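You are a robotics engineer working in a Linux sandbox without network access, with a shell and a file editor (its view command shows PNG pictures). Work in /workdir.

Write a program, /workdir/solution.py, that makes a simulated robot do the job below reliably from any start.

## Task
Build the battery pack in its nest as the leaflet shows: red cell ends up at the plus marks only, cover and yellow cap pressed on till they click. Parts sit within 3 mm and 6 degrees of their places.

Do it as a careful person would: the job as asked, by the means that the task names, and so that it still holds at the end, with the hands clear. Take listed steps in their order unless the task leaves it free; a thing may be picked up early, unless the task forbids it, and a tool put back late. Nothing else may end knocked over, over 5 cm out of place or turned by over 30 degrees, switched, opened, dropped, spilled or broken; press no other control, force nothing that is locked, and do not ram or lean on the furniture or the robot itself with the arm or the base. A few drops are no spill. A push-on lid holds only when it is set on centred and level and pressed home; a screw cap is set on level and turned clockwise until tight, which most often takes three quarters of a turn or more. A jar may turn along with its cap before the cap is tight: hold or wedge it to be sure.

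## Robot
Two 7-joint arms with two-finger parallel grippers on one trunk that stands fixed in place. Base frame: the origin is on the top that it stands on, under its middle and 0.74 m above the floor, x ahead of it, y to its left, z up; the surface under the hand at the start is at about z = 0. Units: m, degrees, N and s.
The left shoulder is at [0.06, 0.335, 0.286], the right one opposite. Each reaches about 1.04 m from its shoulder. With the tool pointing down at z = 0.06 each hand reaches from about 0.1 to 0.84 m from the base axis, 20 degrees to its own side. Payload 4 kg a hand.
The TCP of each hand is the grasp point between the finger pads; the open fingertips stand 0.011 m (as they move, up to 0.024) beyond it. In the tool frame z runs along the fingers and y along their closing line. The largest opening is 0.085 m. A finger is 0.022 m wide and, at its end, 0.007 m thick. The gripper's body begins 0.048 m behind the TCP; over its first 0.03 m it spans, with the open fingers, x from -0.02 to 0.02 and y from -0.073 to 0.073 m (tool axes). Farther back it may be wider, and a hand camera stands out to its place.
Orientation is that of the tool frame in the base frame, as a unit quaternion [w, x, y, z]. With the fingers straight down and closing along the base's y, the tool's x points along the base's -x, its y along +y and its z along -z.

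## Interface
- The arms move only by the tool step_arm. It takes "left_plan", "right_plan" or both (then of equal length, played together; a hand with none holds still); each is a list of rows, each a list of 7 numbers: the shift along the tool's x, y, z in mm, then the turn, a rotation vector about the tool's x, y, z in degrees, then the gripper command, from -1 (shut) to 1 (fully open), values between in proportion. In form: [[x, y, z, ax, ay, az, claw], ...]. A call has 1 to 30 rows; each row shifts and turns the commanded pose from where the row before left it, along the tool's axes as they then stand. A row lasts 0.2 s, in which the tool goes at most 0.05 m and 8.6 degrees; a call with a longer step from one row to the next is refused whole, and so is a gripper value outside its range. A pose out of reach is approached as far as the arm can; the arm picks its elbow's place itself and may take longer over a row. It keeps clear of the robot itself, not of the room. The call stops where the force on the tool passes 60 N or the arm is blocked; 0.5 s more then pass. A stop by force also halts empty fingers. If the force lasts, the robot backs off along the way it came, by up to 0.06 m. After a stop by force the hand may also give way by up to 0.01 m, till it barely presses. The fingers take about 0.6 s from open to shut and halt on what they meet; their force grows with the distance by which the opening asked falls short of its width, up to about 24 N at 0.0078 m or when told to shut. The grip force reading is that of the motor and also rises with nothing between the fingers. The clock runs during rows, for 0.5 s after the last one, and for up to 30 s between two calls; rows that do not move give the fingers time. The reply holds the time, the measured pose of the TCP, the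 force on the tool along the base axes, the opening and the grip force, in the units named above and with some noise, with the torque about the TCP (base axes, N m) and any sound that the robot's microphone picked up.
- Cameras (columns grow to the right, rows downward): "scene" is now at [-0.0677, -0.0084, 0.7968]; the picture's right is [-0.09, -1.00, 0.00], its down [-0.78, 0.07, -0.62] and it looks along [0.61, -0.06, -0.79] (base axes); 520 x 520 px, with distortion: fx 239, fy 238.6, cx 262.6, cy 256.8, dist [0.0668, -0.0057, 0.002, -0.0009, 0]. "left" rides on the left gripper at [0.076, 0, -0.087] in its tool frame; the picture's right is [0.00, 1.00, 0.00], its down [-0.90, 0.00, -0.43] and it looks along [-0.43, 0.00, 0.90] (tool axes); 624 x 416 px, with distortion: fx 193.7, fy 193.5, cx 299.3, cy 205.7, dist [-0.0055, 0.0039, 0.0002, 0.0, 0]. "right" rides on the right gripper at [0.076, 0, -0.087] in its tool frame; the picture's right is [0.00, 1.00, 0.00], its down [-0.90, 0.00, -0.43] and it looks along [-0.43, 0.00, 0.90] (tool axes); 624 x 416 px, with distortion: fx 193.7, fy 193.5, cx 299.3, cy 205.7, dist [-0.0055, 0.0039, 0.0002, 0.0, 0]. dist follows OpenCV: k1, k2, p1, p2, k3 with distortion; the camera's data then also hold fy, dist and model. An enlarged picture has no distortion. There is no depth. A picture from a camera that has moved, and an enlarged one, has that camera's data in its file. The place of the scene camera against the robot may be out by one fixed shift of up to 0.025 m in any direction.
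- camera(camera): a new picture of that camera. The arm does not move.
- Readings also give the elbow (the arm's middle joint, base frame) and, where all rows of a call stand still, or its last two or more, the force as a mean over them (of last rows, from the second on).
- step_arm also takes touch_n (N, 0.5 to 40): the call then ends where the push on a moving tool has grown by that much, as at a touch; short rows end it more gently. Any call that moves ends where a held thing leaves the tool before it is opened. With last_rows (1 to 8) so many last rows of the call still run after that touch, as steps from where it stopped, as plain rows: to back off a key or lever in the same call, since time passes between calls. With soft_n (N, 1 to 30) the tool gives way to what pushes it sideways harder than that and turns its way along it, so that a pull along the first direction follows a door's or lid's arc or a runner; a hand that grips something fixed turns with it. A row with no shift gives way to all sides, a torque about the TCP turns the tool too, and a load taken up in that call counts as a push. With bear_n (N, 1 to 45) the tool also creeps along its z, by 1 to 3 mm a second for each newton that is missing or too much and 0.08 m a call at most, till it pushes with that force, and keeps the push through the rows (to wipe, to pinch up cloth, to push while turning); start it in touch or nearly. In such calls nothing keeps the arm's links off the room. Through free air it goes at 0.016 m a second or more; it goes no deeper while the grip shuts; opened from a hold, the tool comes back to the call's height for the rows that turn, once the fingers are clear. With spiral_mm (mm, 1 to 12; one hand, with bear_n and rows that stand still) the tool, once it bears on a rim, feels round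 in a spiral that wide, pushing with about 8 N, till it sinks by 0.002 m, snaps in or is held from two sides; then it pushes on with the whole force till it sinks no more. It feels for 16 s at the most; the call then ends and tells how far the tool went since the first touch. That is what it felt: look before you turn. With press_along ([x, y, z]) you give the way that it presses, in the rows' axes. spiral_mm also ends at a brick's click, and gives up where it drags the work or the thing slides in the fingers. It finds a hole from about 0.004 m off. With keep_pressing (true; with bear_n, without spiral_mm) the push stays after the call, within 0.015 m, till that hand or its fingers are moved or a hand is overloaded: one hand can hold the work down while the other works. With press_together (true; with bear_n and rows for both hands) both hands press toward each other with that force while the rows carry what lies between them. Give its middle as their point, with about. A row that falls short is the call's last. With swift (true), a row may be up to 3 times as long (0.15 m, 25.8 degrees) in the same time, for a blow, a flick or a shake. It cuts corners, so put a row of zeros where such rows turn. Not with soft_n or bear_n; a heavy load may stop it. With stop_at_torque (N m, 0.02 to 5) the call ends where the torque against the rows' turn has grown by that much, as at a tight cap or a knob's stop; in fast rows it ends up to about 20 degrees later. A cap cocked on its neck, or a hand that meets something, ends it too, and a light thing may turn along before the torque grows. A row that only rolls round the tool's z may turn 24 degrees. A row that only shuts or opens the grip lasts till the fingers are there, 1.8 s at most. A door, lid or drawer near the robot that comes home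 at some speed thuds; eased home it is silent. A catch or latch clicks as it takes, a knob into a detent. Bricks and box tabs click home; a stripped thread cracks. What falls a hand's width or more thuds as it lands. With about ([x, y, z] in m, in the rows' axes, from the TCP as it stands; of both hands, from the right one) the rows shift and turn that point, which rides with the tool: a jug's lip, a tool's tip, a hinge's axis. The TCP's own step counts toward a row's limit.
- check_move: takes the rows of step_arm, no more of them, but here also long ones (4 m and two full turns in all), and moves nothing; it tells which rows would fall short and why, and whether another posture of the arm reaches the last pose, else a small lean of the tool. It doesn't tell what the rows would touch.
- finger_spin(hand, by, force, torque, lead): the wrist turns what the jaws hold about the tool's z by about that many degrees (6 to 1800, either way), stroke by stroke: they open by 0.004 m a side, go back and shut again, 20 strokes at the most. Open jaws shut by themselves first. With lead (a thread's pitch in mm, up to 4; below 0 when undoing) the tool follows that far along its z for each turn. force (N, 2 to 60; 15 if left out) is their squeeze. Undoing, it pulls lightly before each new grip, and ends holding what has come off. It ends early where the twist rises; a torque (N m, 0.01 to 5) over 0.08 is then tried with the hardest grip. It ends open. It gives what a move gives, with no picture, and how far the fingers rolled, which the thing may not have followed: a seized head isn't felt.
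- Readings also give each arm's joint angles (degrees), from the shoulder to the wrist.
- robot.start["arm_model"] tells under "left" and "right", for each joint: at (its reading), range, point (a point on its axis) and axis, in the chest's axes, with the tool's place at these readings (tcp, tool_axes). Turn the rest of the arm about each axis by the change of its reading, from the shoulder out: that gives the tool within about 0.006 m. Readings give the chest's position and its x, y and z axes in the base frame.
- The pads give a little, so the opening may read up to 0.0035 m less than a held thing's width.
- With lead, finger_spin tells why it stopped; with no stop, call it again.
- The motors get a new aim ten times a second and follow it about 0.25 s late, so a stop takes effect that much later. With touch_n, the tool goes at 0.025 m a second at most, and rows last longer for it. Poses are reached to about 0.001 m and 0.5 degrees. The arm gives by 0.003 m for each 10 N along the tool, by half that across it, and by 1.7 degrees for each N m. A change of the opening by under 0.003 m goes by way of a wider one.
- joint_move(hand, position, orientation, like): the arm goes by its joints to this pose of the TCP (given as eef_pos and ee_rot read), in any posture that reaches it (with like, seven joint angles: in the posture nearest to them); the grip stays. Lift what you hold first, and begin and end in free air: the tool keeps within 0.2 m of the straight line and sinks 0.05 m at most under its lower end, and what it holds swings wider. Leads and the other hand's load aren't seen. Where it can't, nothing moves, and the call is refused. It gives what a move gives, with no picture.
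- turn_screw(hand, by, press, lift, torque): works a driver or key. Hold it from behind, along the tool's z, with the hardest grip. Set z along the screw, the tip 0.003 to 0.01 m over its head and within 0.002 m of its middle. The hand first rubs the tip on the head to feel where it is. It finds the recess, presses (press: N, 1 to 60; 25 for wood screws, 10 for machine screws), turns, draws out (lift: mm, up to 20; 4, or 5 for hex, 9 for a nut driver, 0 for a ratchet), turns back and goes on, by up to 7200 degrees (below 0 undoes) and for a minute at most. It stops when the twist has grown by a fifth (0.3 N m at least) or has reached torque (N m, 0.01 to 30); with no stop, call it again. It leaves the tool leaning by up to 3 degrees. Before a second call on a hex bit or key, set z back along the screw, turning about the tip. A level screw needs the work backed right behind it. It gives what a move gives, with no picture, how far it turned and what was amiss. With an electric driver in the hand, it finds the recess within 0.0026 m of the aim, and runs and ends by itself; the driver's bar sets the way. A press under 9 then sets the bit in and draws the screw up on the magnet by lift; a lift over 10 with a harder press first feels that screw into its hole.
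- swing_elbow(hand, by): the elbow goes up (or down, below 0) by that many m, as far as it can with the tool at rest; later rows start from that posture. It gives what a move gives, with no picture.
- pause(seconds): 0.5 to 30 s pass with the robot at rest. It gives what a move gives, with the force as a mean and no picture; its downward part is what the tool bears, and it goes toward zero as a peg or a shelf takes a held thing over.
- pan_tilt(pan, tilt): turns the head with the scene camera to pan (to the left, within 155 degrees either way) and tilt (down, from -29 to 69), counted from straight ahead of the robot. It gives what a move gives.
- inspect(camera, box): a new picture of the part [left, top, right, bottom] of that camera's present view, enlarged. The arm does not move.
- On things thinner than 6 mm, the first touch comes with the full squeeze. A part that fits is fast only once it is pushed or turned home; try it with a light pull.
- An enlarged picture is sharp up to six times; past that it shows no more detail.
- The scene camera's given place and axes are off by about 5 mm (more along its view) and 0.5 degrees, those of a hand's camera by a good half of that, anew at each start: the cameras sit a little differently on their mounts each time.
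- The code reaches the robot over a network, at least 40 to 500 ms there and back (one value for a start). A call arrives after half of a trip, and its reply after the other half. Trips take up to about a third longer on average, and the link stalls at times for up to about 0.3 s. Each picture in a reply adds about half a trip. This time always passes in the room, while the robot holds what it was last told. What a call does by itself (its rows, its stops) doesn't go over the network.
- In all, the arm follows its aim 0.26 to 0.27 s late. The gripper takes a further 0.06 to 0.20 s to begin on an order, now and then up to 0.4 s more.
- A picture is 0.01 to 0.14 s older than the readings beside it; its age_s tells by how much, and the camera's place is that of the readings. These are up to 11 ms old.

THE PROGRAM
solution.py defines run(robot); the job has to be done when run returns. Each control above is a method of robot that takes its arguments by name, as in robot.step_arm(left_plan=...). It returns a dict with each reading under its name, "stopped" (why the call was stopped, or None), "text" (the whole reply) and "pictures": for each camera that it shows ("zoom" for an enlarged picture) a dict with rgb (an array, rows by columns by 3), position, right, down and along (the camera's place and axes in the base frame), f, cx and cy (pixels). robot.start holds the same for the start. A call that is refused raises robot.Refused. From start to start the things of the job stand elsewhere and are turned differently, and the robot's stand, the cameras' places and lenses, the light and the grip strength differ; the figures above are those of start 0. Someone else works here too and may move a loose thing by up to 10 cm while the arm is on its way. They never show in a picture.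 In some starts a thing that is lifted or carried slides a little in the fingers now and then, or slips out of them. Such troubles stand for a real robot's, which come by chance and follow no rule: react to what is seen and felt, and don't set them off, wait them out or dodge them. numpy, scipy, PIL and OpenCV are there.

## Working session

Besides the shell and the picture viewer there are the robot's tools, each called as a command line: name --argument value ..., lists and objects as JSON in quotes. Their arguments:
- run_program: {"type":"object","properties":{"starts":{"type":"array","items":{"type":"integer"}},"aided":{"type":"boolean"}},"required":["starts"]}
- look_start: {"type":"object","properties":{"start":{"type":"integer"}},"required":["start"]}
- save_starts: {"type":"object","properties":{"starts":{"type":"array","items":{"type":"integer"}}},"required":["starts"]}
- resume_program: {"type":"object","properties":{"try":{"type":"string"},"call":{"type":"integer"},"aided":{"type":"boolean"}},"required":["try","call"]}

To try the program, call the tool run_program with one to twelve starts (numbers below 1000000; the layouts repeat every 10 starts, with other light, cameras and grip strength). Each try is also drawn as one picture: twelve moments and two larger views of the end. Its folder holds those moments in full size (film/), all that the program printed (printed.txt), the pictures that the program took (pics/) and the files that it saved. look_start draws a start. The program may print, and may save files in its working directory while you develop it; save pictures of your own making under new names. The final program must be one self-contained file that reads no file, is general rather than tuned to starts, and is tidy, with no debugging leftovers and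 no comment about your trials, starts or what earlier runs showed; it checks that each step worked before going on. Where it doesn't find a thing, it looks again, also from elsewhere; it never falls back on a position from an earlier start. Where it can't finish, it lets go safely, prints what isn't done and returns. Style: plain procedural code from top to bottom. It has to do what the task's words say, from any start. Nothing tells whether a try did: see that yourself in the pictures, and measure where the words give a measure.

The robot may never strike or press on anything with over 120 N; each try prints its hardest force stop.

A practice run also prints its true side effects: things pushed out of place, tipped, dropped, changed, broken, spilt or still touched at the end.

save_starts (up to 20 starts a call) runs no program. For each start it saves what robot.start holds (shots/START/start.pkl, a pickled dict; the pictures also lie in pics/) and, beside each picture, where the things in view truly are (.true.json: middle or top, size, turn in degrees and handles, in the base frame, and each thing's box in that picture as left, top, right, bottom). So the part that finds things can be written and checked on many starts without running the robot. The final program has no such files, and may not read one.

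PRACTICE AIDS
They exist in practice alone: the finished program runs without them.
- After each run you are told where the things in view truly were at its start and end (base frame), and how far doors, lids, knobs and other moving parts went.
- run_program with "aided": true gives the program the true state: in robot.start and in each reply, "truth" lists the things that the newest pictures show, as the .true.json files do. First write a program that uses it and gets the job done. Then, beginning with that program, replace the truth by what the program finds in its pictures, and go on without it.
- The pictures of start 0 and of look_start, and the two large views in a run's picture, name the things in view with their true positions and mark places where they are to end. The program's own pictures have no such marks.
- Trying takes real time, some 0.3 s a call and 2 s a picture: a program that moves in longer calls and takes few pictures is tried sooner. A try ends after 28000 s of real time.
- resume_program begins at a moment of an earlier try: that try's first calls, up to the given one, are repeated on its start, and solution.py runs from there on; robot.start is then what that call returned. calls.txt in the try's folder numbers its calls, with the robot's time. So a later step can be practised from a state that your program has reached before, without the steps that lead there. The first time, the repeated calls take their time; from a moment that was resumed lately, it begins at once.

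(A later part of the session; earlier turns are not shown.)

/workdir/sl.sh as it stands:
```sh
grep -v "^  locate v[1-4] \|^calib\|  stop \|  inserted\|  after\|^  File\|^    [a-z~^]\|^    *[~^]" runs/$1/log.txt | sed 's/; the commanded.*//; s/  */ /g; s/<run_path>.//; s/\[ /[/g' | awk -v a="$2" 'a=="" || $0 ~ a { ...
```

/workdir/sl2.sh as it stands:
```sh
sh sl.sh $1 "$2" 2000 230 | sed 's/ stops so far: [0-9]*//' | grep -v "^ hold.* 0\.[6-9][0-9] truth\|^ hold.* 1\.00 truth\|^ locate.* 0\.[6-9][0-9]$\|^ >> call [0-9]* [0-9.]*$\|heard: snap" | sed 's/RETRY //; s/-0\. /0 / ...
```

```bash
cd /workdir && for s in 0 1 2 3 4 5; do tail -1 runs/031_start$s/log.txt; done; sh sl2.sh 031_start0 "^cover" 110
```

```text
END 3418 9397.9 real 11300
END 725 1719.6 real 2452
END 798 1811.5 real 2620
END 684 1638.7 real 2234
END 1163 3067.2 real 3680
END 1067 2466.8 real 3284
cover call 393 t 839.5
 locate v111 cover none 0.00
 measure v119 cover [420.6 366.6 -1.1][-0.2 0 -99.1] -> [420.7 366.3 0.1][0 0 81] tilt 0 share 0.80 truth pack cell [-7.7 -373.3 3.9] tilt 0 yaw 89.0
 picked left psi 81 grip [0 0 61.9] held [0.4 0 62 ] w 56.1 f 23.8 lean 0 
 INJECT drop cover f 0.90 row 16 21
 Trouble: the held thing left the tool call 422
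 measure v125 cover [425.1 -49.4 104.3][0.1 -0.2 90.1] -> [424 5.1 42.2][1.3 46.1 91.8] tilt 46 share 0.73 truth pack cell [-12 -40.3 -26.2] tilt 0 yaw 90.0
 measure v129 cover [424 5.1 42.2][1.3 46.1 91.8] -> [424.1 4.7 42.1][1.3 46.4 91.9] tilt 46 share 0.69 truth pack cell [-12.1 -40 -25.9] tilt 0 yaw 90.0
 check_again button
 measure v133 button [425.2 -7.1 87 ][0 0 90] -> [470 -0.8 17.1][107.4 -9.1 -1.1] tilt 107 share 0.41 truth pack cell [-33.2 2.4 28.6] tilt 0 yaw 89.0
 go_home right [4 53 -86 80 53 92 88]
 measure v141 button [480.7 -89.9 16 ][84.3 -19.4 -84.9] -> [478 -96.1 -7.9][84.1 -19.7 -88.9] tilt 84 share 0.94 truth pack cell [-31.1 2.9 50 ] tilt 0 yaw 91.0
button call 470 t 1060.1
 check_again spring
 measure v145 spring [425.2 -7.1 83 ][0 0 90] -> [422.2 -7.8 82.4][0 0 -0.9] tilt 0 share 0.00 truth wide bus plate [3.8 -9.2 -3.4] tilt 0 yaw 90.0
 hunt v153 spring [455.9 -383.4 13.7][-18.9 21.1 -108.8] 0.21
 measure v157 spring [455.9 -383.4 13.7][-18.9 21.1 -108.8] -> [457.9 -387.4 10.2][0 0 -58.7] tilt 0 share 0.00 truth pack cell [-19.9 294.4 26.8] tilt 0 yaw 91.0
 hunt v153 spring [431.9 -214.9 2.3][13.7 25.9 104.2] 0.21
 go_home right [-55 35 -75 97 35 76 96]
 measure v161 spring [431.9 -214.9 2.3][13.7 25.9 104.2] -> [433.6 -210.1 -2 ][0 0 72.6] tilt 0 share 0.00 truth pack cell [4.4 117.1 39 ] tilt 0 yaw 91.0
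 hunt v153 spring [457.1 -302.9 18.1][-11.9 35.8 67.9] 0.20
 hunt v167 spring [590.2 222.9 6.9][84 25.8 -93.1] 0.28
 measure v171 spring [590.2 222.9 6.9][84 25.8 -93.1] -> [579.4 234 6.4][173.4 -90 0 ] tilt 90 share 0.44 truth pack cell [-148.3 -240.4 36.6] tilt 0 yaw 89.0
spring call 538 t 1236.6
 check_again board
 go_home left [45 47 73 73 -45 89 -97]
 measure v175 board [425.2 -50.1 81.6][0 0 90] -> [424.7 -48.7 81 ][0 0 89.8] tilt 0 share 0.63 truth protection board [0.3 0.7 0 ] tilt 0 yaw 90.0
 go_home right [-4 54 -90 86 53 93 85]
 measure v183 board [425 -49.5 81.6][2.5 -0.6 89.2] -> [424.8 -48.6 81.4][0 0 89.8] tilt 0 share 0.65 truth protection board [0.2 0.6 -0.4] tilt 0 yaw 90.0
 hunt v187 board [437.1 -107.9 73.3][-41.9 -66.9 -41.5] 0.14
 hunt v193 board [454.4 -46.4 63.9][-21.8 -76.9 19.2] 0.20
 measure v197 board [454.4 -46.4 63.9][-21.8 -76.9 19.2] -> [424.6 -86.6 81.4][0 0 89.8] tilt 0 share 0.46 truth narrow bus plate [-0.6 -5.4 -7.4] tilt 0 yaw 90.0
 hunt v193 board [430.3 -110.4 54.7][-160.6 61.3 116.2] 0.07
 go_home right [-2 50 -82 83 50 89 90]
 measure v202 spring [580.2 237.9 6.4][167.4 -90 0 ] -> [579.1 230 6.9][174.9 -90 0 ] tilt 90 share 0.43 truth pack cell [-148 -236.5 36.1] tilt 0 yaw 89.0
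 Trouble: the fingers did not close on the spring call 621
 measure v209 spring [591.4 240.7 6.9][90 -87.6 -92.8] -> [590.2 231.3 4.8][-3.9 -90 0 ] tilt 90 share 0.40 truth pack cell [-147.2 -238.7 38.2] tilt 0 yaw 89.0
 measure v217 spring [586.6 303.2 5.8][-88 1 -176.5] -> [590.5 235.9 4.3][-7.4 -90 0 ] tilt 90 share 0.42 truth pack cell [-147.6 -243.7 38.7] tilt 0 yaw 89.0
 measure v221 spring [590.5 235.9 4.3][-7.4 -90 0 ] -> [590.4 231.7 4.4][-4.8 -90 0 ] tilt 90 share 0.38 truth pack cell [-147.4 -239.2 38.6] tilt 0 yaw 89.0
 measure v225 spring [585.7 274.6 6 ][-82.7 -45.7 -2.6] -> [589.5 232.9 10.9][-5.9 -90 0 ] tilt 90 share 0.34 truth pack cell [-146.5 -240.5 32.1] tilt 0 yaw 89.0
 measure v229 spring [589.5 232.9 10.9][-5.9 -90 0 ] -> [590.3 233.4 4 ][1.7 -90 0 ] tilt 90 share 0.35 truth pack cell [-147.3 -240.2 39 ] tilt 0 yaw 89.0
 hunt v233 spring [581.3 314 14.2][159.3 3.6 44 ] 0.44
 measure v237 spring [581.3 314 14.2][159.3 3.6 44 ] -> [591.8 250.5 5.7][-4.5 -90 0 ] tilt 90 share 0.41 truth pack cell [-148.8 -257.9 37.3] tilt 0 yaw 89.0
 measure v241 spring [591.8 250.5 5.7][-4.5 -90 0 ] -> [591.4 247.5 5 ][-5.4 -90 0 ] tilt 90 share 0.38 truth pack cell [-148.4 -255 38 ] tilt 0 yaw 89.0
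 hunt v233 spring [589.1 266.8 11.4][90.7 84.7 -87.4] 0.36
 measure v245 spring [589.1 266.8 11.4][90.7 84.7 -87.4] -> [592 260.5 3.6][-5.3 -90 0 ] tilt 90 share 0.37 truth pack cell [-149 -268.1 39.4] tilt 0 yaw 89.0
 hunt v233 spring [586.7 249.4 17.7][-159.1 57.4 22 ] 0.33
 measure v249 spring [586.7 249.4 17.7][-159.1 57.4 22 ] -> [590.2 244.6 10.2][-1 -90 0] tilt 90 share 0.38 truth pack cell [-147.2 -251.7 32.8] tilt 0 yaw 89.0
 hunt v255 spring [581.6 236.6 10.8][-60.4 -31.2 159.3] 0.32
 measure v259 spring [581.6 236.6 10.8][-60.4 -31.2 159.3] -> [592.1 263 4.1][-2.6 -90 0 ] tilt 90 share 0.43 truth pack cell [-149.1 -270.3 38.9] tilt 0 yaw 89.0
 Trouble: the fingers did not close on the spring call 748
 measure v265 spring [579.4 255.1 4.1][-90 -87.1 -95.6] -> [578.8 255.3 6.6][159.8 -90 0 ] tilt 90 share 0.52 truth pack cell [-147.4 -260.2 36.4] tilt 0 yaw 89.0
 measure v276 spring [598.4 316.7 4.3][39 -42.8 105.4] -> [598.7 316.7 6 ][158.7 -90 0 ] tilt 90 share 0.00 truth pack cell [-167.3 -321.5 37 ] tilt 0 yaw 89.0
 measure v280 spring [600.2 301.4 7.4][-134.6 71.2 115.1] -> [598.9 298.8 7.3][69.1 -90 0 ] tilt 90 share 0.00 truth pack cell [-159.8 -300.2 35.7] tilt 0 yaw 89.0
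 hunt v284 spring [512.2 68.7 9.5][104.3 1.3 -21.6] 0.58
 measure v288 spring [512.2 68.7 9.5][104.3 1.3 -21.6] -> [511.6 66.2 6.8][69.5 -90 0 ] tilt 90 share 0.00 truth pack cell [-72.5 -67.6 36.2] tilt 0 yaw 89.0
 hunt v284 spring [514.1 74.4 6.8][-41.8 80.9 26.8] 0.59
 go_home left [66 47 75 76 -45 89 -96]
 measure v292 spring [514.1 74.4 6.8][-41.8 80.9 26.8] -> [514.6 73.7 7.7][-110.1 -90 0 ] tilt 90 share 0.00 truth pack cell [-79.7 -86.4 35.3] tilt 0 yaw 89.0
 hunt v284 spring [515.7 109.7 82 ][150.7 25.3 -174.3] 0.50
 measure v296 spring [515.7 109.7 82 ][150.7 25.3 -174.3] -> [516.7 114.6 69.1][0 0 58.7] tilt 0 share 0.00 truth pack cell [-79.7 -121.6 -32.1] tilt 0 yaw 89.0
 hunt v302 spring [524.9 102.2 5.3][-73.5 7.2 162.3] 0.53
 measure v306 spring [524.9 102.2 5.3][-73.5 7.2 162.3] -> [524.5 99.6 6.3][70 -90 0] tilt 90 share 0.00 truth pack cell [-85.4 -100.9 36.7] tilt 0 yaw 89.0
 hunt v302 spring [527.9 107.7 5.8][-21.9 60.8 49.2] 0.50
 measure v310 spring [527.9 107.7 5.8][-21.9 60.8 49.2] -> [526.7 105.6 6 ][-110.2 -90 0 ] tilt 90 share 0.00 truth pack cell [-91.8 -118.2 37 ] tilt 0 yaw 89.0
 hunt v302 spring [537.3 135.1 5 ][51.9 76.8 -58.6] 0.50
 measure v314 spring [537.3 135.1 5 ][51.9 76.8 -58.6] -> [539.1 139 5.5][70.3 -90 0 ] tilt 90 share 0.00 truth pack cell [-100.1 -140.3 37.5] tilt 0 yaw 89.0
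 Trouble: the spring is not to be found call 866
 measure v318 spring [580.1 260.8 6.6][90 -74.1 85.6] -> [579.2 263.9 3 ][163.3 -90 0 ] tilt 90 share 0.47 truth pack cell [-147.9 -269.2 40 ] tilt 0 yaw 89.0
 measure v328 spring [598.1 316.5 5.4][64.6 -4.1 69.1] -> [598.7 316.4 6.1][161.2 -90 0 ] tilt 90 share 0.00 truth pack cell [-167.4 -321.5 36.9] tilt 0 yaw 89.0
 measure v332 spring [600.5 302.6 9.1][-159.8 -56.9 -134 ] -> [597.7 312.8 9.1][163.1 -90 0 ] tilt 90 share 0.43 truth pack cell [-166.5 -318.1 33.9] tilt 0 yaw 89.0
 Trouble: the fingers did not close on the spring call 913
 measure v338 spring [611.8 312.8 9.1][-90 -84.9 68 ] -> [605 308.6 8 ][-18.5 -90 0 ] tilt 90 share 0.38 truth pack cell [-162.3 -317.5 35 ] tilt 0 yaw 89.0
 measure v346 spring [598.5 307.8 5.5][-90.6 19.8 -19.4] -> [598.6 307.8 7.3][-108 -90 0] tilt 90 share 0.00 truth pack cell [-163.4 -320.5 35.7] tilt 0 yaw 89.0
 measure v350 spring [512.3 346 8.3][119.8 -73 -134 ] -> [509.8 342.8 9.5][-21.3 -90 0 ] tilt 90 share 0.00 truth pack cell [-67.3 -352 33.5] tilt 0 yaw 89.0
 hunt v354 spring [511.5 67.5 10.2][107.9 -56.9 -38.7] 0.49
 measure v358 spring [511.5 67.5 10.2][107.9 -56.9 -38.7] -> [511.6 67.9 8.4][71.8 -90 0 ] tilt 90 share 0.00 truth pack cell [-72.8 -69.2 34.6] tilt 0 yaw 89.0
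 hunt v354 spring [513.2 73.4 8.1][41.3 -71 -154.2] 0.60
 measure v362 spring [513.2 73.4 8.1][41.3 -71 -154.2] -> [512.8 70.4 6.9][-109.8 -90 0 ] tilt 90 share 0.00 truth pack cell [-77.9 -83 36.1] tilt 0 yaw 89.0
 hunt v354 spring [515.3 110.2 83.9][160.7 -23.7 100.5] 0.59
 measure v366 spring [515.3 110.2 83.9][160.7 -23.7 100.5] -> [514.8 115.4 72.2][0 0 62.6] tilt 0 share 0.00 truth pack cell [-77.8 -122.4 -35.2] tilt 0 yaw 89.0
 hunt v372 spring [519.5 92.4 1.6][-25.7 -2.3 -47.3] 0.53
 measure v376 spring [519.5 92.4 1.6][-25.7 -2.3 -47.3] -> [521.4 94.5 -2.7][0 0 51.6] tilt 0 share 0.00 truth pack cell [-84.4 -101.5 39.7] tilt 0 yaw 89.0
 hunt v372 spring [532.6 109.1 6.5][-93.9 -21.9 58.9] 0.49
 go_home left [63 46 75 77 -44 88 -95]
 measure v380 spring [532.6 109.1 6.5][-93.9 -21.9 58.9] -> [536.4 119.3 5.4][-18 -90 0] tilt 90 share 0.44 truth pack cell [-93.7 -128.1 37.6] tilt 0 yaw 89.0
 measure v390 spring [513.2 57.5 5.9][111 79.9 -90.9] -> [513.2 56.5 6.7][-21.5 -90 0 ] tilt 90 share 0.00 truth pack cell [-70.7 -65.7 36.3] tilt 0 yaw 89.0
 measure v394 spring [508.3 77.2 5.6][91 79.1 72.9] -> [509.7 80.5 5 ][156.3 -90 0 ] tilt 90 share 0.41 truth pack cell [-78.2 -85.1 38 ] tilt 0 yaw 89.0
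 Trouble: the fingers did not close on the spring call 1053
 measure v400 spring [507.8 84.8 5 ][90 -83.9 72.3] -> [505 85.3 5.6][144.8 -90 0 ] tilt 90 share 0.33 truth pack cell [-72.9 -88.9 37.4] tilt 0 yaw 89.0
 measure v408 spring [494.8 59.4 5.8][-76.9 -72.4 -46.7] -> [495.5 58.8 6.4][-122.4 -90 0 ] tilt 90 share 0.00 truth pack cell [-61.7 -70.8 36.6] tilt 0 yaw 89.0
 measure v412 spring [508.9 80.9 4.6][-64.8 -56.7 129.5] -> [511.5 83.8 6.6][57.9 -90 0 ] tilt 90 share 0.00 truth pack cell [-71.3 -85.7 36.4] tilt 0 yaw 89.0
 hunt v416 spring [507 107.1 91.8][156.4 -31.7 81.3] 0.53
 measure v420 spring [507 107.1 91.8][156.4 -31.7 81.3] -> [507.8 109.3 79.1][0 0 37.1] tilt 0 share 0.00 truth pack cell [-70.8 -116.3 -42.1] tilt 0 yaw 89.0
 hunt v416 spring [522.9 126.4 72.8][133.1 56.3 15.6] 0.52
 measure v424 spring [522.9 126.4 72.8][133.1 56.3 15.6] -> [522.6 125 68.6][59.1 -90 0 ] tilt 90 share 0.00 truth pack cell [-82.5 -126.8 -25.6] tilt 0 yaw 89.0
 hunt v416 spring [533.8 137.5 55.3][53.5 -8.2 -30 ] 0.50
 measure v428 spring [533.8 137.5 55.3][53.5 -8.2 -30 ] -> [534.7 140.8 56.9][62.7 -90 0 ] tilt 90 share 0.00 truth pack cell [-94.9 -142.4 -13.9] tilt 0 yaw 89.0
 hunt v434 spring [591.9 213.2 7.8][-110.2 46.7 -50.2] 0.46
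 measure v438 spring [591.9 213.2 7.8][-110.2 46.7 -50.2] -> [593.3 215.8 5.2][-126.4 -90 0 ] tilt 90 share 0.00 truth pack cell [-159.9 -227.7 37.8] tilt 0 yaw 89.0
 hunt v434 spring [559.3 351.7 8.2][128 73.3 3.4] 0.45
 go_home left [44 48 71 70 -45 90 -98]
 measure v442 spring [559.3 351.7 8.2][128 73.3 3.4] -> [558.7 351.9 6.4][59.4 -90 0 ] tilt 90 share 0.00 truth pack cell [-118.6 -353.7 36.6] tilt 0 yaw 89.0
 hunt v434 spring [609 241.6 7.2][85.6 -23.4 -25.1] 0.44
 measure v446 spring [609 241.6 7.2][85.6 -23.4 -25.1] -> [609.7 241.2 5.5][60.5 -90 0 ] tilt 90 share 0.00 truth pack cell [-169.8 -243 37.5] tilt 0 yaw 89.0
 measure v456 spring [501.5 68.9 6.5][88.4 68.5 -36.1] -> [502 68.7 6.6][58.1 -90 0 ] tilt 90 share 0.00 truth pack cell [-61.8 -70.6 36.4] tilt 0 yaw 89.0
 measure v460 spring [502.9 70.9 8 ][-105.4 -12.1 -29.7] -> [502.5 69.4 6.5][-121.9 -90 0 ] tilt 90 share 0.00 truth pack cell [-68.7 -81.5 36.5] tilt 0 yaw 89.0
 hunt v464 spring [506.6 104.6 88.6][-3.6 81.7 56.8] 0.55
 measure v468 spring [506.6 104.6 88.6][-3.6 81.7 56.8] -> [505.5 104.2 94.9][-121.8 -90 0 ] tilt 90 share 0.00 truth pack cell [-71.7 -116.3 -51.9] tilt 0 yaw 89.0
 hunt v464 spring [523.3 114.5 72.1][-102.9 -41 62.8] 0.55
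```

```bash
cd /workdir && sh sl2.sh 031_start5 "^button" 70
```

```text
button call 447 t 893.5
 picked left psi 97 grip [0 0 30] held [0.3 0 31.2] w 26.1 f 39.4 lean 0 
 INJECT drop button f 0.91 row 14 19
 Trouble: the held thing left the tool call 455
 measure v130 button [426.7 92.4 104 ][0.1 -0.2 90.1] -> [414.9 127.1 -0.6][0.5 -6.5 89.9] tilt 7 share 0.60 truth pack cell [-2.9 -33.1 34.6] tilt 0 yaw 90.0
 measure v138 button [469.6 -1.8 16.4][93.8 4.1 179.7] -> [462.1 6.1 7.1][-92.7 11.5 -88.7] tilt 93 share 0.51 truth pack cell [-34.1 0.6 36.3] tilt 0 yaw 91.0
 measure v142 button [480.6 50.9 15.9][85.1 -11.1 -93.2] -> [479.2 50.7 -1.9][86.1 6.3 -90.9] tilt 86 share 0.73 truth pack shell [-45.2 -0.8 21.3] tilt 0 yaw 90.0
 check_again spring
 measure v146 spring [425.2 92.8 83 ][0 0 89.9] -> [424.8 91.3 84.1][0 0 35.4] tilt 0 share 0.73 truth wide bus plate [0.2 -9.3 -5.1] tilt 0 yaw 90.0
 Trouble: the fingers did not close on the button call 508
 measure v152 button [479.8 49.7 -1.9][86.1 6.3 -96 ] -> [478.9 50.3 -2.5][85.2 5.4 -90.6] tilt 85 share 0.68 truth pack shell [-44.9 -0.4 21.8] tilt 0 yaw 90.0
 measure v160 button [471.7 13.8 18.6][-97 -7 178.5] -> [473.8 53.6 -2.7][2.1 13 179.6] tilt 13 share 0.84 truth pack shell [-46.8 -4 14 ] tilt 0 yaw 90.0
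 measure v164 button [473.8 53.6 -2.7][2.1 13 179.6] -> [467.8 2.6 -1.8][-1.4 15.7 -1.3] tilt 16 share 0.74 truth pack cell [-33.2 4.3 36.1] tilt 0 yaw 91.0
 measure v168 button [471.9 44.2 17.9][-105.7 0.5 2.5] -> [470.8 38.4 1 ][-109.4 1.4 -2.5] tilt 109 share 0.72 truth pack shell [-46.1 3.1 22 ] tilt 0 yaw 90.0
 go_home left [19 52 6 49 -29 112 -9]
 measure v177 button [462.7 5 16.5][-95 7 -89.1] -> [461.7 8.5 0.2][-93.3 11.1 -90.3] tilt 93 share 0.72 truth pack cell [-33.7 -1.6 43.3] tilt 0 yaw 91.0
 go_home right [21 60 -12 32 -18 117 -31]
 measure v186 button [470.8 12.8 17.5][103.7 2.1 -2.3] -> [471.2 17.6 -0.6][105.5 0.3 -3.6] tilt 105 share 0.69 truth pack cell [-33.6 -1.9 46.1] tilt 0 yaw 91.0
 Trouble: the fingers did not close on the button call 606
 measure v192 button [470.9 17.6 -0.6][105.5 0.3 0.8] -> [470.9 17.4 0.2][105.2 -0.4 -2.7] tilt 105 share 0.62 truth pack cell [-33.5 -1.8 45.2] tilt 0 yaw 91.0
 measure v200 button [479.1 9.1 16.1][-91.8 16.5 86.7] -> [462.4 4.5 -0.7][90.8 13.4 90.4] tilt 91 share 0.75 truth pack cell [-34.4 2.5 43.8] tilt 0 yaw 91.0
 go_home left [14 71 -38 29 0 118 -34]
 measure v209 button [470.8 59.8 14.4][84.2 -0.5 1.1] -> [470.8 40.6 -0.8][-92.7 -0.6 0 ] tilt 93 share 0.69 truth pack shell [-45.8 0.4 21.2] tilt 0 yaw 90.0
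 go_home left [16 70 -28 32 2 118 -34]
 measure v219 button [462.4 9.9 15 ][-89.2 -23 -88.7] -> [462.2 4.9 -1.1][-91.3 -11.6 -89.8] tilt 91 share 0.78 truth pack cell [-34.2 2.1 44.3] tilt 0 yaw 91.0
 go_home left [15 73 -38 28 2 117 -34]
 measure v228 button [470.8 59.8 15.4][-85.2 2.8 -177.6] -> [470.9 40.8 -1.2][91.7 -0.7 -179.9] tilt 92 share 0.64 truth pack shell [-45.9 0.2 21.4] tilt 0 yaw 90.0
 measure v232 button [479.3 9.2 15.6][-92.3 12.3 90.5] -> [462.2 5.3 -1.2][90.8 9.4 90.1] tilt 91 share 0.77 truth pack cell [-34.2 1.7 44.3] tilt 0 yaw 91.0
 go_home left [17 73 -29 28 -4 117 -33]
 measure v241 button [479 9.3 15.7][-92.6 14.7 90.5] -> [461.9 4.7 -0.3][-92.5 -14.3 -89.8] tilt 92 share 0.68 truth pack cell [-33.9 2.4 43.7] tilt 0 yaw 91.0
 measure v245 button [471.1 42.8 18.9][-97.2 -2.5 -0.3] -> [473.1 3.8 -3 ][-4.4 10.3 -179.7] tilt 11 share 0.62 truth pack cell [-34.5 3.9 37.2] tilt 0 yaw 91.0
 measure v249 button [473.1 3.8 -3 ][-4.4 10.3 -179.7] -> [462.4 55.6 12.1][147.8 -87.3 32.5] tilt 92 share 0.59 truth pack cell [-33.4 -5.7 31.2] tilt 0 yaw 90.0
 hunt v253 button [471 272.5 4.8][-15.4 -0.3 70.7] 0.68
 measure v257 button [471 272.5 4.8][-15.4 -0.3 70.7] -> [469.9 271.9 18.5][-179.9 -0.1 -113.8] tilt 180 share 0.94 truth pack cell [-32.9 -178.9 33.5] tilt 0 yaw 90.0
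 picked left psi 156 grip [0 -12 -10.3] held [-5.3 0 16.7] w 15.8 f 39.8 lean 35 rest 90
 set_down [552 57 18][-90 0 180] got [-0.5 -0.7 -0.4]
 go_home left [-21 42 -36 92 -41 53 109]
 measure v264 button [552 57 18][-90 0 180] -> [551.7 25 17.8][-179.7 -0.1 0.1] tilt 180 share 0.97 truth pack cell [-114.7 4 34.2] tilt 180 yaw 45.0
 picked left psi 90 grip [0 -18 -7] held [5.1 0 18.7] w 15.8 f 39.5 lean 55 rest 90
 set_down [552 13 18][-90 0 180] got [-0.5 -1.3 0.4]
 measure v271 button [552 13 18][-90 0 180] -> [551.7 -18.5 18.1][179.6 -0.3 179.8] tilt 179 share 0.97 truth pack cell [-114.7 25.4 33.9] tilt 0 yaw 91.0
 picked right psi 270 grip [0 -18 -7] held [4 0 19.6] w 16.0 f 40.0 lean 55 rest 90
 set_down [596 -5 18][-90 0 -0] got [-1.4 0.7 0.3]
 measure v278 button [596 -5 18][-90 0 -0] -> [594.7 26.2 18.7][-179.4 0 -179.9] tilt 179 share 0.96 truth pack cell [-157.7 2.9 33.3] tilt 180 yaw 45.0
 picked left psi 90 grip [0 18 -7] held [4.8 0 18.3] w 16.4 f 40.0 lean 56 rest 90
 set_down [552 13 18][90 0 -0] got [-0.3 0.4 0.3]
 measure v285 button [552 13 18][90 0 -0] -> [550.9 -17.9 18.6][179.4 0.4 178.6] tilt 179 share 0.96 truth pack cell [-114 24.8 33.4] tilt 0 yaw 91.0
 picked right psi 269 grip [0 -18 -7] held [5.4 0 19.8] w 15.9 f 40.0 lean 56 rest 90
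 set_down [596 -5 18][-90 0 -0] got [0.2 -1.2 0.6]
 measure v292 button [596 -5 18][-90 0 -0] -> [596 24.8 18.2][-179 0 180] tilt 179 share 0.97 truth pack cell [-159 4.3 33.8] tilt 180 yaw 45.0
 picked left psi 90 grip [0 18 -7] held [3.4 0 17.4] w 15.8 f 39.5 lean 56 rest 90
 set_down [552 13 18][90 0 -0] got [1.2 -0.6 0.4]
 go_home left [42 38 48 84 -64 79 -72]
 measure v299 button [552 13 18][90 0 -0] -> [553.5 -18.7 18.3][179.4 -0.2 -180 ] tilt 179 share 0.97 truth pack cell [-116.5 25.6 33.7] tilt 0 yaw 91.0
 picked right psi 270 grip [0 -18 -7] held [4.9 0 19.1] w 15.9 f 39.5 lean 56 rest 90
 set_down [596 -5 18][-90 0 -0] got [-0.3 -0.5 0.3]
 measure v306 button [596 -5 18][-90 0 -0] -> [595.7 25.1 18.2][179.3 0 0.3] tilt 179 share 0.97 truth pack cell [-158.7 4 33.7] tilt 180 yaw 45.0
 picked left psi 91 grip [0 -18 -7] held [3.9 0 18.7] w 16.0 f 39.5 lean 56 rest 90
 set_down [552 13 18][-90 0 180] got [-0.6 0 0.4]
 measure v313 button [552 13 18][-90 0 180] -> [551.9 -17.8 18.7][179.8 -0.5 0.1] tilt 179 share 0.95 truth pack cell [-114.9 24.8 33.3] tilt 0 yaw 91.0
 picked right psi 270 grip [0 18 -7] held [6.6 0 18.9] w 16.1 f 39.8 lean 55 rest 90
 set_down [596 -5 18][90 0 180] got [0.9 0.1 0.6]
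 go_home right [38 43 46 74 -66 82 -76]
 measure v320 button [596 -5 18][90 0 180] -> [597.1 26.1 18.3][178.6 -0.5 -0.4] tilt 179 share 0.97 truth pack cell [-160.2 3.1 33.7] tilt 180 yaw 45.0
 picked left psi 90 grip [0 -18 -7] held [4.7 0 18.9] w 16.1 f 39.6 lean 56 rest 90
 set_down [552 13 18][-90 0 180] got [0.6 0.8 0.6]
 go_home left [42 38 46 84 -64 78 -72]
 measure v327 button [552 13 18][-90 0 180] -> [552.8 -18.3 18.4][179.8 -0.2 -179.6] tilt 180 share 0.97 truth pack cell [-115.8 25.3 33.6] tilt 0 yaw 91.0
 picked right psi 270 grip [0 -18 -7] held [4.6 0 21.7] w 16.0 f 39.2 lean 55 rest 90
 set_down [596 -5 18][-90 0 -0] got [-1.4 -1 1 ]
```

```bash
cd /workdir && sh sl2.sh 031_start4 "^button" 75 | cut -c1-170 | sed 's/truth pack cell.*//'; echo ======; sh sl2.sh 031_start2 "^button" 50 | cut -c1-170 | sed 's/truth pack cell.*//'
```

```text
button call 644 t 1684.8
 picked left psi 91 grip [0 0 30] held [0.9 0 29.4] w 26.2 f 21.2 lean 0 
 INJECT drop button f 0.93 row 10 14
 Trouble: the held thing left the tool call 652
 measure v197 button [425.2 -7.3 103.8][-0.1 0.1 90.2] -> [442.2 22.6 15.9][94.7 8.2 -90.1] tilt 95 share 0.61 
 measure v205 button [470.7 -59.7 14.5][85.5 9.1 -178 ] -> [471.1 -40.7 -0.8][-92.8 0.7 -179.6] tilt 93 share 0.61 truth pack shell [-46.1 -0.3 21.3] tilt 0 yaw 90.0
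 measure v209 button [464 -89.9 18.3][-96.9 -18.9 -87.5] -> [477.7 -96.3 -9.3][82.4 -23.4 -87.3] tilt 83 share 1.00 
 check_again spring
 measure v213 spring [425.2 -6.9 83 ][0 0 90] -> [425.1 -8.3 83.6][0 0 -144.4] tilt 0 share 0.81 truth wide bus plate [0.9 -9.7 -4.6] tilt 0 yaw -90.0
 measure v222 button [462.4 -95.7 17.7][88.1 -17.4 90.1] -> [463.3 -44.7 11.4][174.8 -70.8 5.4] tilt 109 share 0.50 truth pack shell [-46.8 -5.3 11.6] tilt 0 yaw 90.0
 measure v226 button [463.3 -44.7 11.4][174.8 -70.8 5.4] -> [473.8 -96.6 -2.7][-1.9 12.8 180 ] tilt 13 share 0.64 
 measure v230 button [462.6 -53.4 16.7][90.9 -24.6 88.4] -> [460.4 -45.1 -5.4][100 -24.1 84.4] tilt 99 share 0.79 truth pack shell [-44.3 -4.6 26.9] tilt 0 yaw 90.0
 go_home right [3 58 -29 48 -15 109 -24]
 measure v239 button [471 -85.5 15.4][-93.5 2.2 178.8] -> [471 -84 0][-100.5 -0.5 179.7] tilt 100 share 0.81 
 Trouble: the fingers did not close on the button call 766
 measure v245 button [471.9 -82.6 0 ][-100.5 -0.5 179.9] -> [469.3 -83 0.9][-104.2 -13 -179.8] tilt 104 share 0.73 
 Trouble: the fingers did not close on the button call 783
 measure v251 button [471.7 -83.5 0.9][-104.2 -13 -180 ] -> [469.3 -82.1 1.6][-107.8 -12.2 -177.3] tilt 107 share 0.77 
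 Trouble: the fingers did not close on the button call 800
 measure v257 button [469.5 -83.6 1.6][-107.8 -12.2 -174.6] -> [468.7 -81.7 2.4][-110.6 -14.9 -174.7] tilt 110 share 0.81 
 Trouble: the fingers did not close on the button call 817
 measure v263 button [470.9 -84 2.4][-110.6 -14.9 -173.4] -> [468.3 -81.3 2.5][-111 -16.7 -173.6] tilt 110 share 0.72 
 Trouble: the fingers met something beside the button call 833
 measure v269 button [473.7 -84.2 2.5][-111 -16.7 169.1] -> [467.7 -81.4 2.5][-112 -22.5 -171.7] tilt 110 share 0.83 
 measure v280 button [461.6 -94.9 14.7][88.4 -11.7 90 ] -> [473.7 -45.8 -2.6][-0.7 -13 -0.5] tilt 13 share 0.76 truth pack shell [-46.7 -4.3 13.8] tilt 0 yaw 90.0
 measure v284 button [473.7 -45.8 -2.6][-0.7 -13 -0.5] -> [470.5 -100.5 20 ][171.4 3.6 -178 ] tilt 171 share 0.40 
 measure v288 button [471.1 -40 15.6][83.6 1.7 0.6] -> [473.3 -95.4 -3.5][-8 11.5 179.4] tilt 14 share 0.59 
 measure v292 button [473.3 -95.4 -3.5][-8 11.5 179.4] -> [472.2 -56.9 19 ][98.2 -5.5 179.9] tilt 98 share 0.50 
 hunt v296 button [514.7 175.5 20.3][-177.5 10.7 -3.5] 0.81
 measure v300 button [514.7 175.5 20.3][-177.5 10.7 -3.5] -> [504.9 176.7 12.1][-25.5 -88.9 -156.4] tilt 89 share 0.72 
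 picked left psi 178 grip [19.3 0 23.8] held [-9.7 0 28.7] w 25.9 f 21.2 lean 34 rest 0
 hold v303 [1.2 0.2 -1.8] [-0.1 -3 0.2] 0.70 SLID truth-est [-114.4 -317.7 2.7] tilt 0
 set_down [552 312 0][0 0 90] got [0.9 -0.1 5 ]
 go_home left [-48 51 -39 77 -26 80 115]
 measure v307 button [552 312 0][0 0 90] -> [553.1 310.5 0.4][0 0 88.4] tilt 0 share 0.94 
 picked left psi 88 grip [0 0 30] held [1.4 0 29.3] w 25.7 f 20.6 lean 0 
cover call 950 t 2525.7
 picked left psi 66 grip [0 0 61.9] held [-0.7 0 62 ] w 55.8 f 21.0 lean 0 
 INJECT drop cover f 0.93 row 13 18
 Trouble: the held thing left the tool call 959
 measure v317 cover [425.2 -52 104.1][-0.1 -0.2 89.8] -> [406.9 -48.3 77.3][167.4 -2.4 -90.8] tilt 167 share 0.36 
 go_home right [-3 45 -78 87 44 84 91]
 hunt v325 cover [432.9 180.9 5.6][-2.6 -2 -89.9] 0.57
 measure v329 cover [432.9 180.9 5.6][-2.6 -2 -89.9] -> [436.8 183.2 77.8][179.9 0.4 90 ] tilt 180 share 0.75 
 check_again button
 measure v333 button [425.2 -6.9 87 ][0 0 90] -> [423 -8.4 87.2][0 0 93.5] tilt 0 share 0.96 truth wide bus plate [2 -10.6 -11.2] tilt 0 yaw -90.0
button call 1006 t 2688.4
 go_home right [4 51 -82 80 50 90 90]
 picked right psi 274 grip [-3.4 0 32 ] held [4.9 0 32.1] w 25.8 f 21.5 lean 15 
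 set_down [552 -128 0][0 0 -90] got [0.4 -1.7 0.6]
 check_again spring
 measure v339 spring [425.2 -6.9 83 ][0 0 90] -> [423.3 -8.8 83.2][0 0 51.5] tilt 0 share 0.74 truth wide bus plate [1.7 -10.2 -4.2] tilt 0 yaw -90.0
spring call 1027 t 2750.7
 locate v340 spring [423.4 -8.4 83.2][0 0 0] 0.55
 picked right psi 270 grip [14.3 0 30 ] held [-6.7 0 32.4] w 10.9 f 21.1 lean 15 
 set_down [596 -216 -0.9][0 0 0] got [1 0.4 1.3]
 check_again board
 measure v345 board [425.1 -49.9 81.6][0 0 90] -> [425.5 -51.7 81.3][0 0 92] tilt 0 share 0.96 truth protection board [-0.5 -0.3 -0.3] tilt 0 yaw 92.0
 picked right psi 180 grip [4 0 28] held [-3.1 0 27.6] w 10.8 f 20.9 lean 0 
button call 1063 t 2848.4
 picked right psi 270 grip [0 0 30] held [0.6 0 29.7] w 26.2 f 21.1 lean 0 
cover call 1088 t 2892.0
 picked left psi 90 grip [52.8 0 8.6] held [37.6 0 39.7] w 55.8 f 20.5 lean 55 rest 90
 hold v357 [0.1 0 0 ] [-0.1 0.1 0 ] 0.54 truth-est [-25.8 -407.1 -63.7] tilt 0
 set_down [491.6 372.4 56.6][-45 -90 0] got [0.2 -0.8 0.7]
 picked left psi 135 grip [50.6 0 72.1] held [15.5 0 86 ] w 55.8 f 21.0 lean 45 rest 0
 set_down [464 400 0][0 0 -0] got [0.4 0.1 0.2]
 go_home left [-2 62 12 45 -3 117 12]
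 picked left psi 180 grip [0 0 61.9] held [-1 0 62.6] w 56.2 f 21.6 lean 0 
cap call 1136 t 3013.4
 picked right psi 119 grip [0 0 25] held [1.7 0 24.4] w 44.7 f 20.5 lean 0 
END 1163 3067.2 real 3680
======
button call 358 t 709.9
 picked left psi 72 grip [0 0 30] held [0.3 0 29.8] w 26.1 f 25.0 lean 0 
 INJECT drop button f 0.95 row 15 19
 Trouble: the held thing left the tool call 366
 measure v103 button [424.5 -6.5 104.6][0 -0.2 89.8] -> [431.9 25.1 16.1][175.1 -7.6 90.9] tilt 171 share 0.50 
 measure v111 button [422.6 119.7 1.4][-1.4 -3.8 -86.8] -> [424.2 118.9 18 ][-179.5 -0.2 93.3] tilt 179 share 0.97 
 check_again spring
 measure v115 spring [425.1 -6.8 83 ][0 0 90] -> [425.5 -7.3 83.4][0 0 21.6] tilt 0 share 0.66 truth wide bus plate [0.5 -10.7 -4.4] tilt 0 yaw 90.0
 go_home right [4 53 -86 81 53 92 88]
 Trouble: the fingers met something beside the button call 411
 go_home left [19 51 2 54 -18 118 -23]
 measure v120 button [423.5 118.7 18 ][-179.5 -0.2 93.3] -> [424.2 118.9 18.2][-179.8 -0.7 93.4] tilt 179 share 0.98 
 picked left psi 273 grip [16.9 0 -8.1] held [-3.5 0 21.8] w 36.0 f 24.5 lean 44 rest 90
 hold v123 [0.2 0 -0.1] [-0.1 0.3 0.1] 0.45 truth-est [-158.4 -10.5 3.8] tilt 0
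 set_down [596 13 8][90 -90 0] got [0.2 0.5 3.3]
 go_home left [-16 48 -48 78 -12 52 79]
 measure v127 button [596 13 8][90 -90 0] -> [596.1 12.7 8.2][-11.3 -89.1 102.9] tilt 89 share 0.90 
 picked right psi 271 grip [18.1 0 26.1] held [6.5 0 31.5] w 26.2 f 24.7 lean 44 rest 0
 set_down [552 -40 0][0 0 -45] got [0.1 -0.3 0.6]
 go_home right [11 58 1 38 -38 108 -59]
 measure v134 button [552 -40 0][0 0 -45] -> [552.3 -40.3 0.3][0 0 -45.6] tilt 0 share 0.95 
 picked right psi 314 grip [0 0 30] held [0.1 0 29.9] w 26.2 f 24.6 lean 0 
cover call 485 t 1023.8
 picked left psi 74 grip [0 0 61.9] held [-0.3 0 62.2] w 56.0 f 24.9 lean 0 
 INJECT drop cover f 0.96 row 21 25
 Trouble: the held thing left the tool call 494
 measure v144 cover [423.9 -50.8 104.6][0.1 -0.1 89.9] -> [405.5 -51.1 67.8][-166.8 -1.5 88.4] tilt 167 share 0.35 
 hunt v152 cover [397.3 207.4 36.2][-93 1.3 123.4] 0.55
 measure v156 cover [397.3 207.4 36.2][-93 1.3 123.4] -> [339.9 167.2 31.9][86.2 4.8 123.5] tilt 86 share 0.63 
 check_again button
 measure v160 button [425.1 -6.8 87 ][0 0 90] -> [424.8 -8.7 87.5][0 0 102.2] tilt 0 share 0.91 truth wide bus plate [0.2 -10.3 -11.5] tilt 0 yaw 90.0
button call 540 t 1169.0
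 go_home right [4 54 -87 81 54 93 88]
 picked right psi 282 grip [-3.4 0 32 ] held [4.3 0 31.6] w 25.9 f 24.9 lean 15 
 set_down [552 -40 0][0 0 -135] got [-0.3 0.9 0.7]
 check_again spring
 measure v166 spring [425.1 -6.8 83 ][0 0 90] -> [424.2 -8.8 83.6][0 0 153.1] tilt 0 share 0.68 truth wide bus plate [0.8 -10.2 -4.6] tilt 0 yaw 90.0
 picked right psi 226 grip [0 0 30] held [0.3 0 29.8] w 26.0 f 25.1 lean 0 
cover call 595 t 1276.6
 picked left psi 124 grip [-47.7 15.9 39 ] held [-14.8 39 48.1] w 71.2 f 24.4 lean 50 rest 90
 set_down [392.4 460.4 56.6][-45 90 0] got [-0.8 -1.1 3.2]
 picked left psi 224 grip [-50.6 0 72.1] held [-15.8 0 87.3] w 56.2 f 24.5 lean 45 rest 0
 set_down [420 488 0][0 0 -45] got [-0.5 0.1 8.2]
 go_home left [-77 23 -17 110 -40 68 127]
 locate v181 cover none 0.00
 measure v189 cover [417.9 487.6 5.5][0.8 -0.7 134.3] -> [419.5 487.7 77.5][-180 0 -45.1] tilt 180 share 0.82 
 picked left psi 135 grip [-47.9 0 3.7] held [41.5 0 24.7] w 56.0 f 24.8 lean 35 rest 90
 Trouble: the cover hangs askew in the fingers call 655
 >> call 658 1449.8 stopped in row 24 (left hand): the held thing left the tool
 set_down [392.4 515.6 56.6][45 90 0] got [-0.5 -0.7 40.5]
```

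```bash
cd /workdir && cat > tmp/ends.py <<'EOF'
import sys,glob,cv2,numpy as np
ims=[]
for r in sys.argv[1:]:
    for d in sorted(glob.glob('runs/%s*'%r)):
        im=cv2.imread(d+'/film.png'); print(d,im.shape, sorted(glob.glob(d+'/film/*'))[-3:])
EOF
python tmp/ends.py 031_start0 031_start1; ls runs/031_start1/film runs/031_start1/pics | head -40; ls runs/031_start1/pics | wc -l
```

```text
runs/031_start0 (1000, 1280, 3) ['runs/031_start0/film/09_6264s.png', 'runs/031_start0/film/10_7704s.png', 'runs/031_start0/film/11_9398s.png']
runs/031_start1 (1000, 1280, 3) ['runs/031_start1/film/09_1243s.png', 'runs/031_start1/film/10_1463s.png', 'runs/031_start1/film/11_1720s.png']
runs/031_start1/film:
00_0s.png
01_61s.png
02_102s.png
03_163s.png
04_256s.png
05_402s.png
06_586s.png
07_809s.png
08_1003s.png
09_1243s.png
10_1463s.png
11_1720s.png

runs/031_start1/pics:
000_left.json
000_left.png
000_right.json
000_right.png
000_scene.json
000_scene.png
007_zoom.json
007_zoom.png
010_zoom.json
010_zoom.png
012_zoom.json
012_zoom.png
015_zoom.json
015_zoom.png
018_zoom.json
018_zoom.png
020_zoom.json
020_zoom.png
023_zoom.json
023_zoom.png
025_zoom.json
025_zoom.png
029_zoom.json
029_zoom.png
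032_zoom.json
434
```

```bash
cd /workdir && cat > tmp/ends.py <<'EOF'
import sys,glob,cv2,numpy as np
ims=[]
for d in sys.argv[1:]:
    im=cv2.imread('runs/'+d+'/film.png'); im=im[520:].copy()
    cv2.putText(im,d,(5,470),0,0.8,(0,0,255),2); ims.append(im)
cv2.imwrite('tmp/m.png',np.vstack(ims))
EOF
python tmp/ends.py 031_start0 031_start4; grep -n "spring has left" -B12 -A25 runs/031_start0/log.txt | cut -c1-200 | sed 's/truth pack cell.*//' | grep -v "^[0-9]*-    >> call" | head -50
```

```text
537-  RETRY measure v1289 spring [597.1 222.6   6.3][ -7.1 -76.9  72.2] -> [597.6 221.7   5.9][ 58.5 -90.    0. ] tilt 90 share 0.00 
538-  hunt v1285 spring [608.6 239.9   5.1][-71.1  30.9 160.2] 0.46
539-  RETRY go_home left [ 44.  48.  71.  70. -45.  90. -98.]
540-  RETRY measure v1293 spring [608.6 239.9   5.1][-71.1  30.9 160.2] -> [608.2 239.2   5.9][ 59.1 -90.    0. ] tilt 90 share 0.00 
541-  hunt v1285 spring [528.3 112.3   3.9][ 55.5 -28.9  -7.5] 0.45
542-  RETRY measure v1297 spring [528.3 112.3   3.9][ 55.5 -28.9  -7.5] -> [530.8 115.1   6.5][ 58.6 -90.    0. ] tilt 90 share 0.00 
543-  RETRY <run_path>.Trouble: the spring is not to be found call 3039
544-  RETRY measure v1301 spring [559.6 150.4   5.2][-90.  -87.8  57.4] -> [542.2 145.2   5.2][146.9 -90.    0. ] tilt 90 share 0.40 
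545-  RETRY measure v1309 spring [492.7  66.3   6.8][ 90.6 -24.5  62.2] -> [493.   66.8   6.8][147.1 -90.    0. ] tilt 90 share 0.00 
546-  RETRY measure v1313 spring [503.6  83.2   5.3][ -93.9  -26.4 -124.7] -> [505.1  63.8   6.6][-32.1 -90.    0. ] tilt 90 share 0.42 
547-    stop 3082 [491.9  65.8  27.6] [0.1, -0.2, -0.1] w 0.0249
548-  picked left psi 177 grip [19.2 -0.   6. ] held [-5.3 -3.  21. ] w 11.9 f 24.1 lean 1 rest 90
549:  RETRY <run_path>.Trouble: the spring has left the fingers call 3086
550-  RETRY measure v1320 spring [546.  -37.    5.5][ 33.5 -89.7 116.6] -> [548.4 -39.7   8.4][145. -90.   0.] tilt 90 share 0.00 
551-  RETRY go_home right [  3.  58. -80.  61.  58.  97.  98.]
552-  RETRY measure v1328 spring [571.6 -34.7   6.3][-69.   17.5 104.6] -> [573.2 -32.1  11.9][  5.7 -90.    0. ] tilt 90 share 0.51 
553-  RETRY check_again board
554-  RETRY measure v1332 board [425.2 -50.1  81.6][ 0.  0. 90.] -> [425.4 -50.9  81.8][ 0.   0.  91.1] tilt 0 share 0.45 truth protection board [-0.4  0.9 -0.8] tilt 0 yaw 91.0
555-  hunt v1340 board [393.2 -80.   44.3][-100.    -2.5  -87.1] 0.17
556-  hunt v1346 board [ 423.  -105.4   69.2][ 21.6 -57.9  62.9] 0.19
557-  RETRY measure v1350 board [ 423.  -105.4   69.2][ 21.6 -57.9  62.9] -> [ 425.4 -103.4   50.6][ 12.9 -80.3  77.7] tilt 81 share 0.24 
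558-  hunt v1346 board [453.7 -68.   59.5][  19.4   77.4 -163.7] 0.13
559-  RETRY go_home right [-15.  44. -83.  94.  44.  83.  89.]
560-  RETRY measure v1354 board [453.7 -68.   59.5][  19.4   77.4 -163.7] -> [ 425.  -103.5   58.5][ 15.  -78.3  75.9] tilt 79 share 0.27 
561-  hunt v1346 board [398.1 -31.6  50.3][-175.5   68.  -143.9] 0.07
562-  RETRY measure v1358 spring [573.2 -32.1  11.9][  5.7 -90.    0. ] -> [566.5  33.5   4.9][  8. -90.   0.] tilt 90 share 0.38 
563-  RETRY measure v1362 spring [566.5  33.5   4.9][  8. -90.   0.] -> [565.7  37.1   5.2][  6.8 -90.    0. ] tilt 90 share 0.34 
564-  RETRY measure v1370 spring [572.7 -34.3   7.2][ 79.4 -59.  -73.5] -> [565.   34.5  10.1][  5.2 -90.    0. ] tilt 90 share 0.40 
565-  RETRY measure v1374 spring [565.   34.5  10.1][  5.2 -90.    0. ] -> [565.4  38.    6.1][  8.9 -90.    0. ] tilt 90 share 0.38 
566-  RETRY measure v1378 spring [565.9 -21.7  10.3][119.5 -48.8 163.5] -> [566.6 -24.    9.9][-83.6 -90.    0. ] tilt 90 share 0.00 
567-  hunt v1382 spring [537.2 229.7   1.6][ 18.3  22.1 152.5] 0.48
568-  RETRY measure v1386 spring [537.2 229.7   1.6][ 18.3  22.1 152.5] -> [542.3 230.4  10.7][  6.9 -90.    0. ] tilt 90 share 0.50 
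569-board call 3244 t 8910.0
570-  RETRY go_home left [ 53.  46.  82.  84. -45.  88. -91.]
571-  locate v1387 board [425.5 -50.4  81.6][ 0.   0.  90.8] 0.15
572-  RETRY go_home right [ -3.  48. -83.  86.  48.  87.  89.]
573-  hunt v1395 board [393.  -78.5  40.5][-100.1    5.   -89. ] 0.20
574-  RETRY measure v1399 board [393.  -78.5  40.5][-100.1    5.   -89. ] -> [426.7 -99.6  62.6][ -1.2 -73.6  92.3] tilt 74 share 0.23 truth narrow bus plate [-0.9 17.2 19.3] tilt 0 yaw 90.0
```

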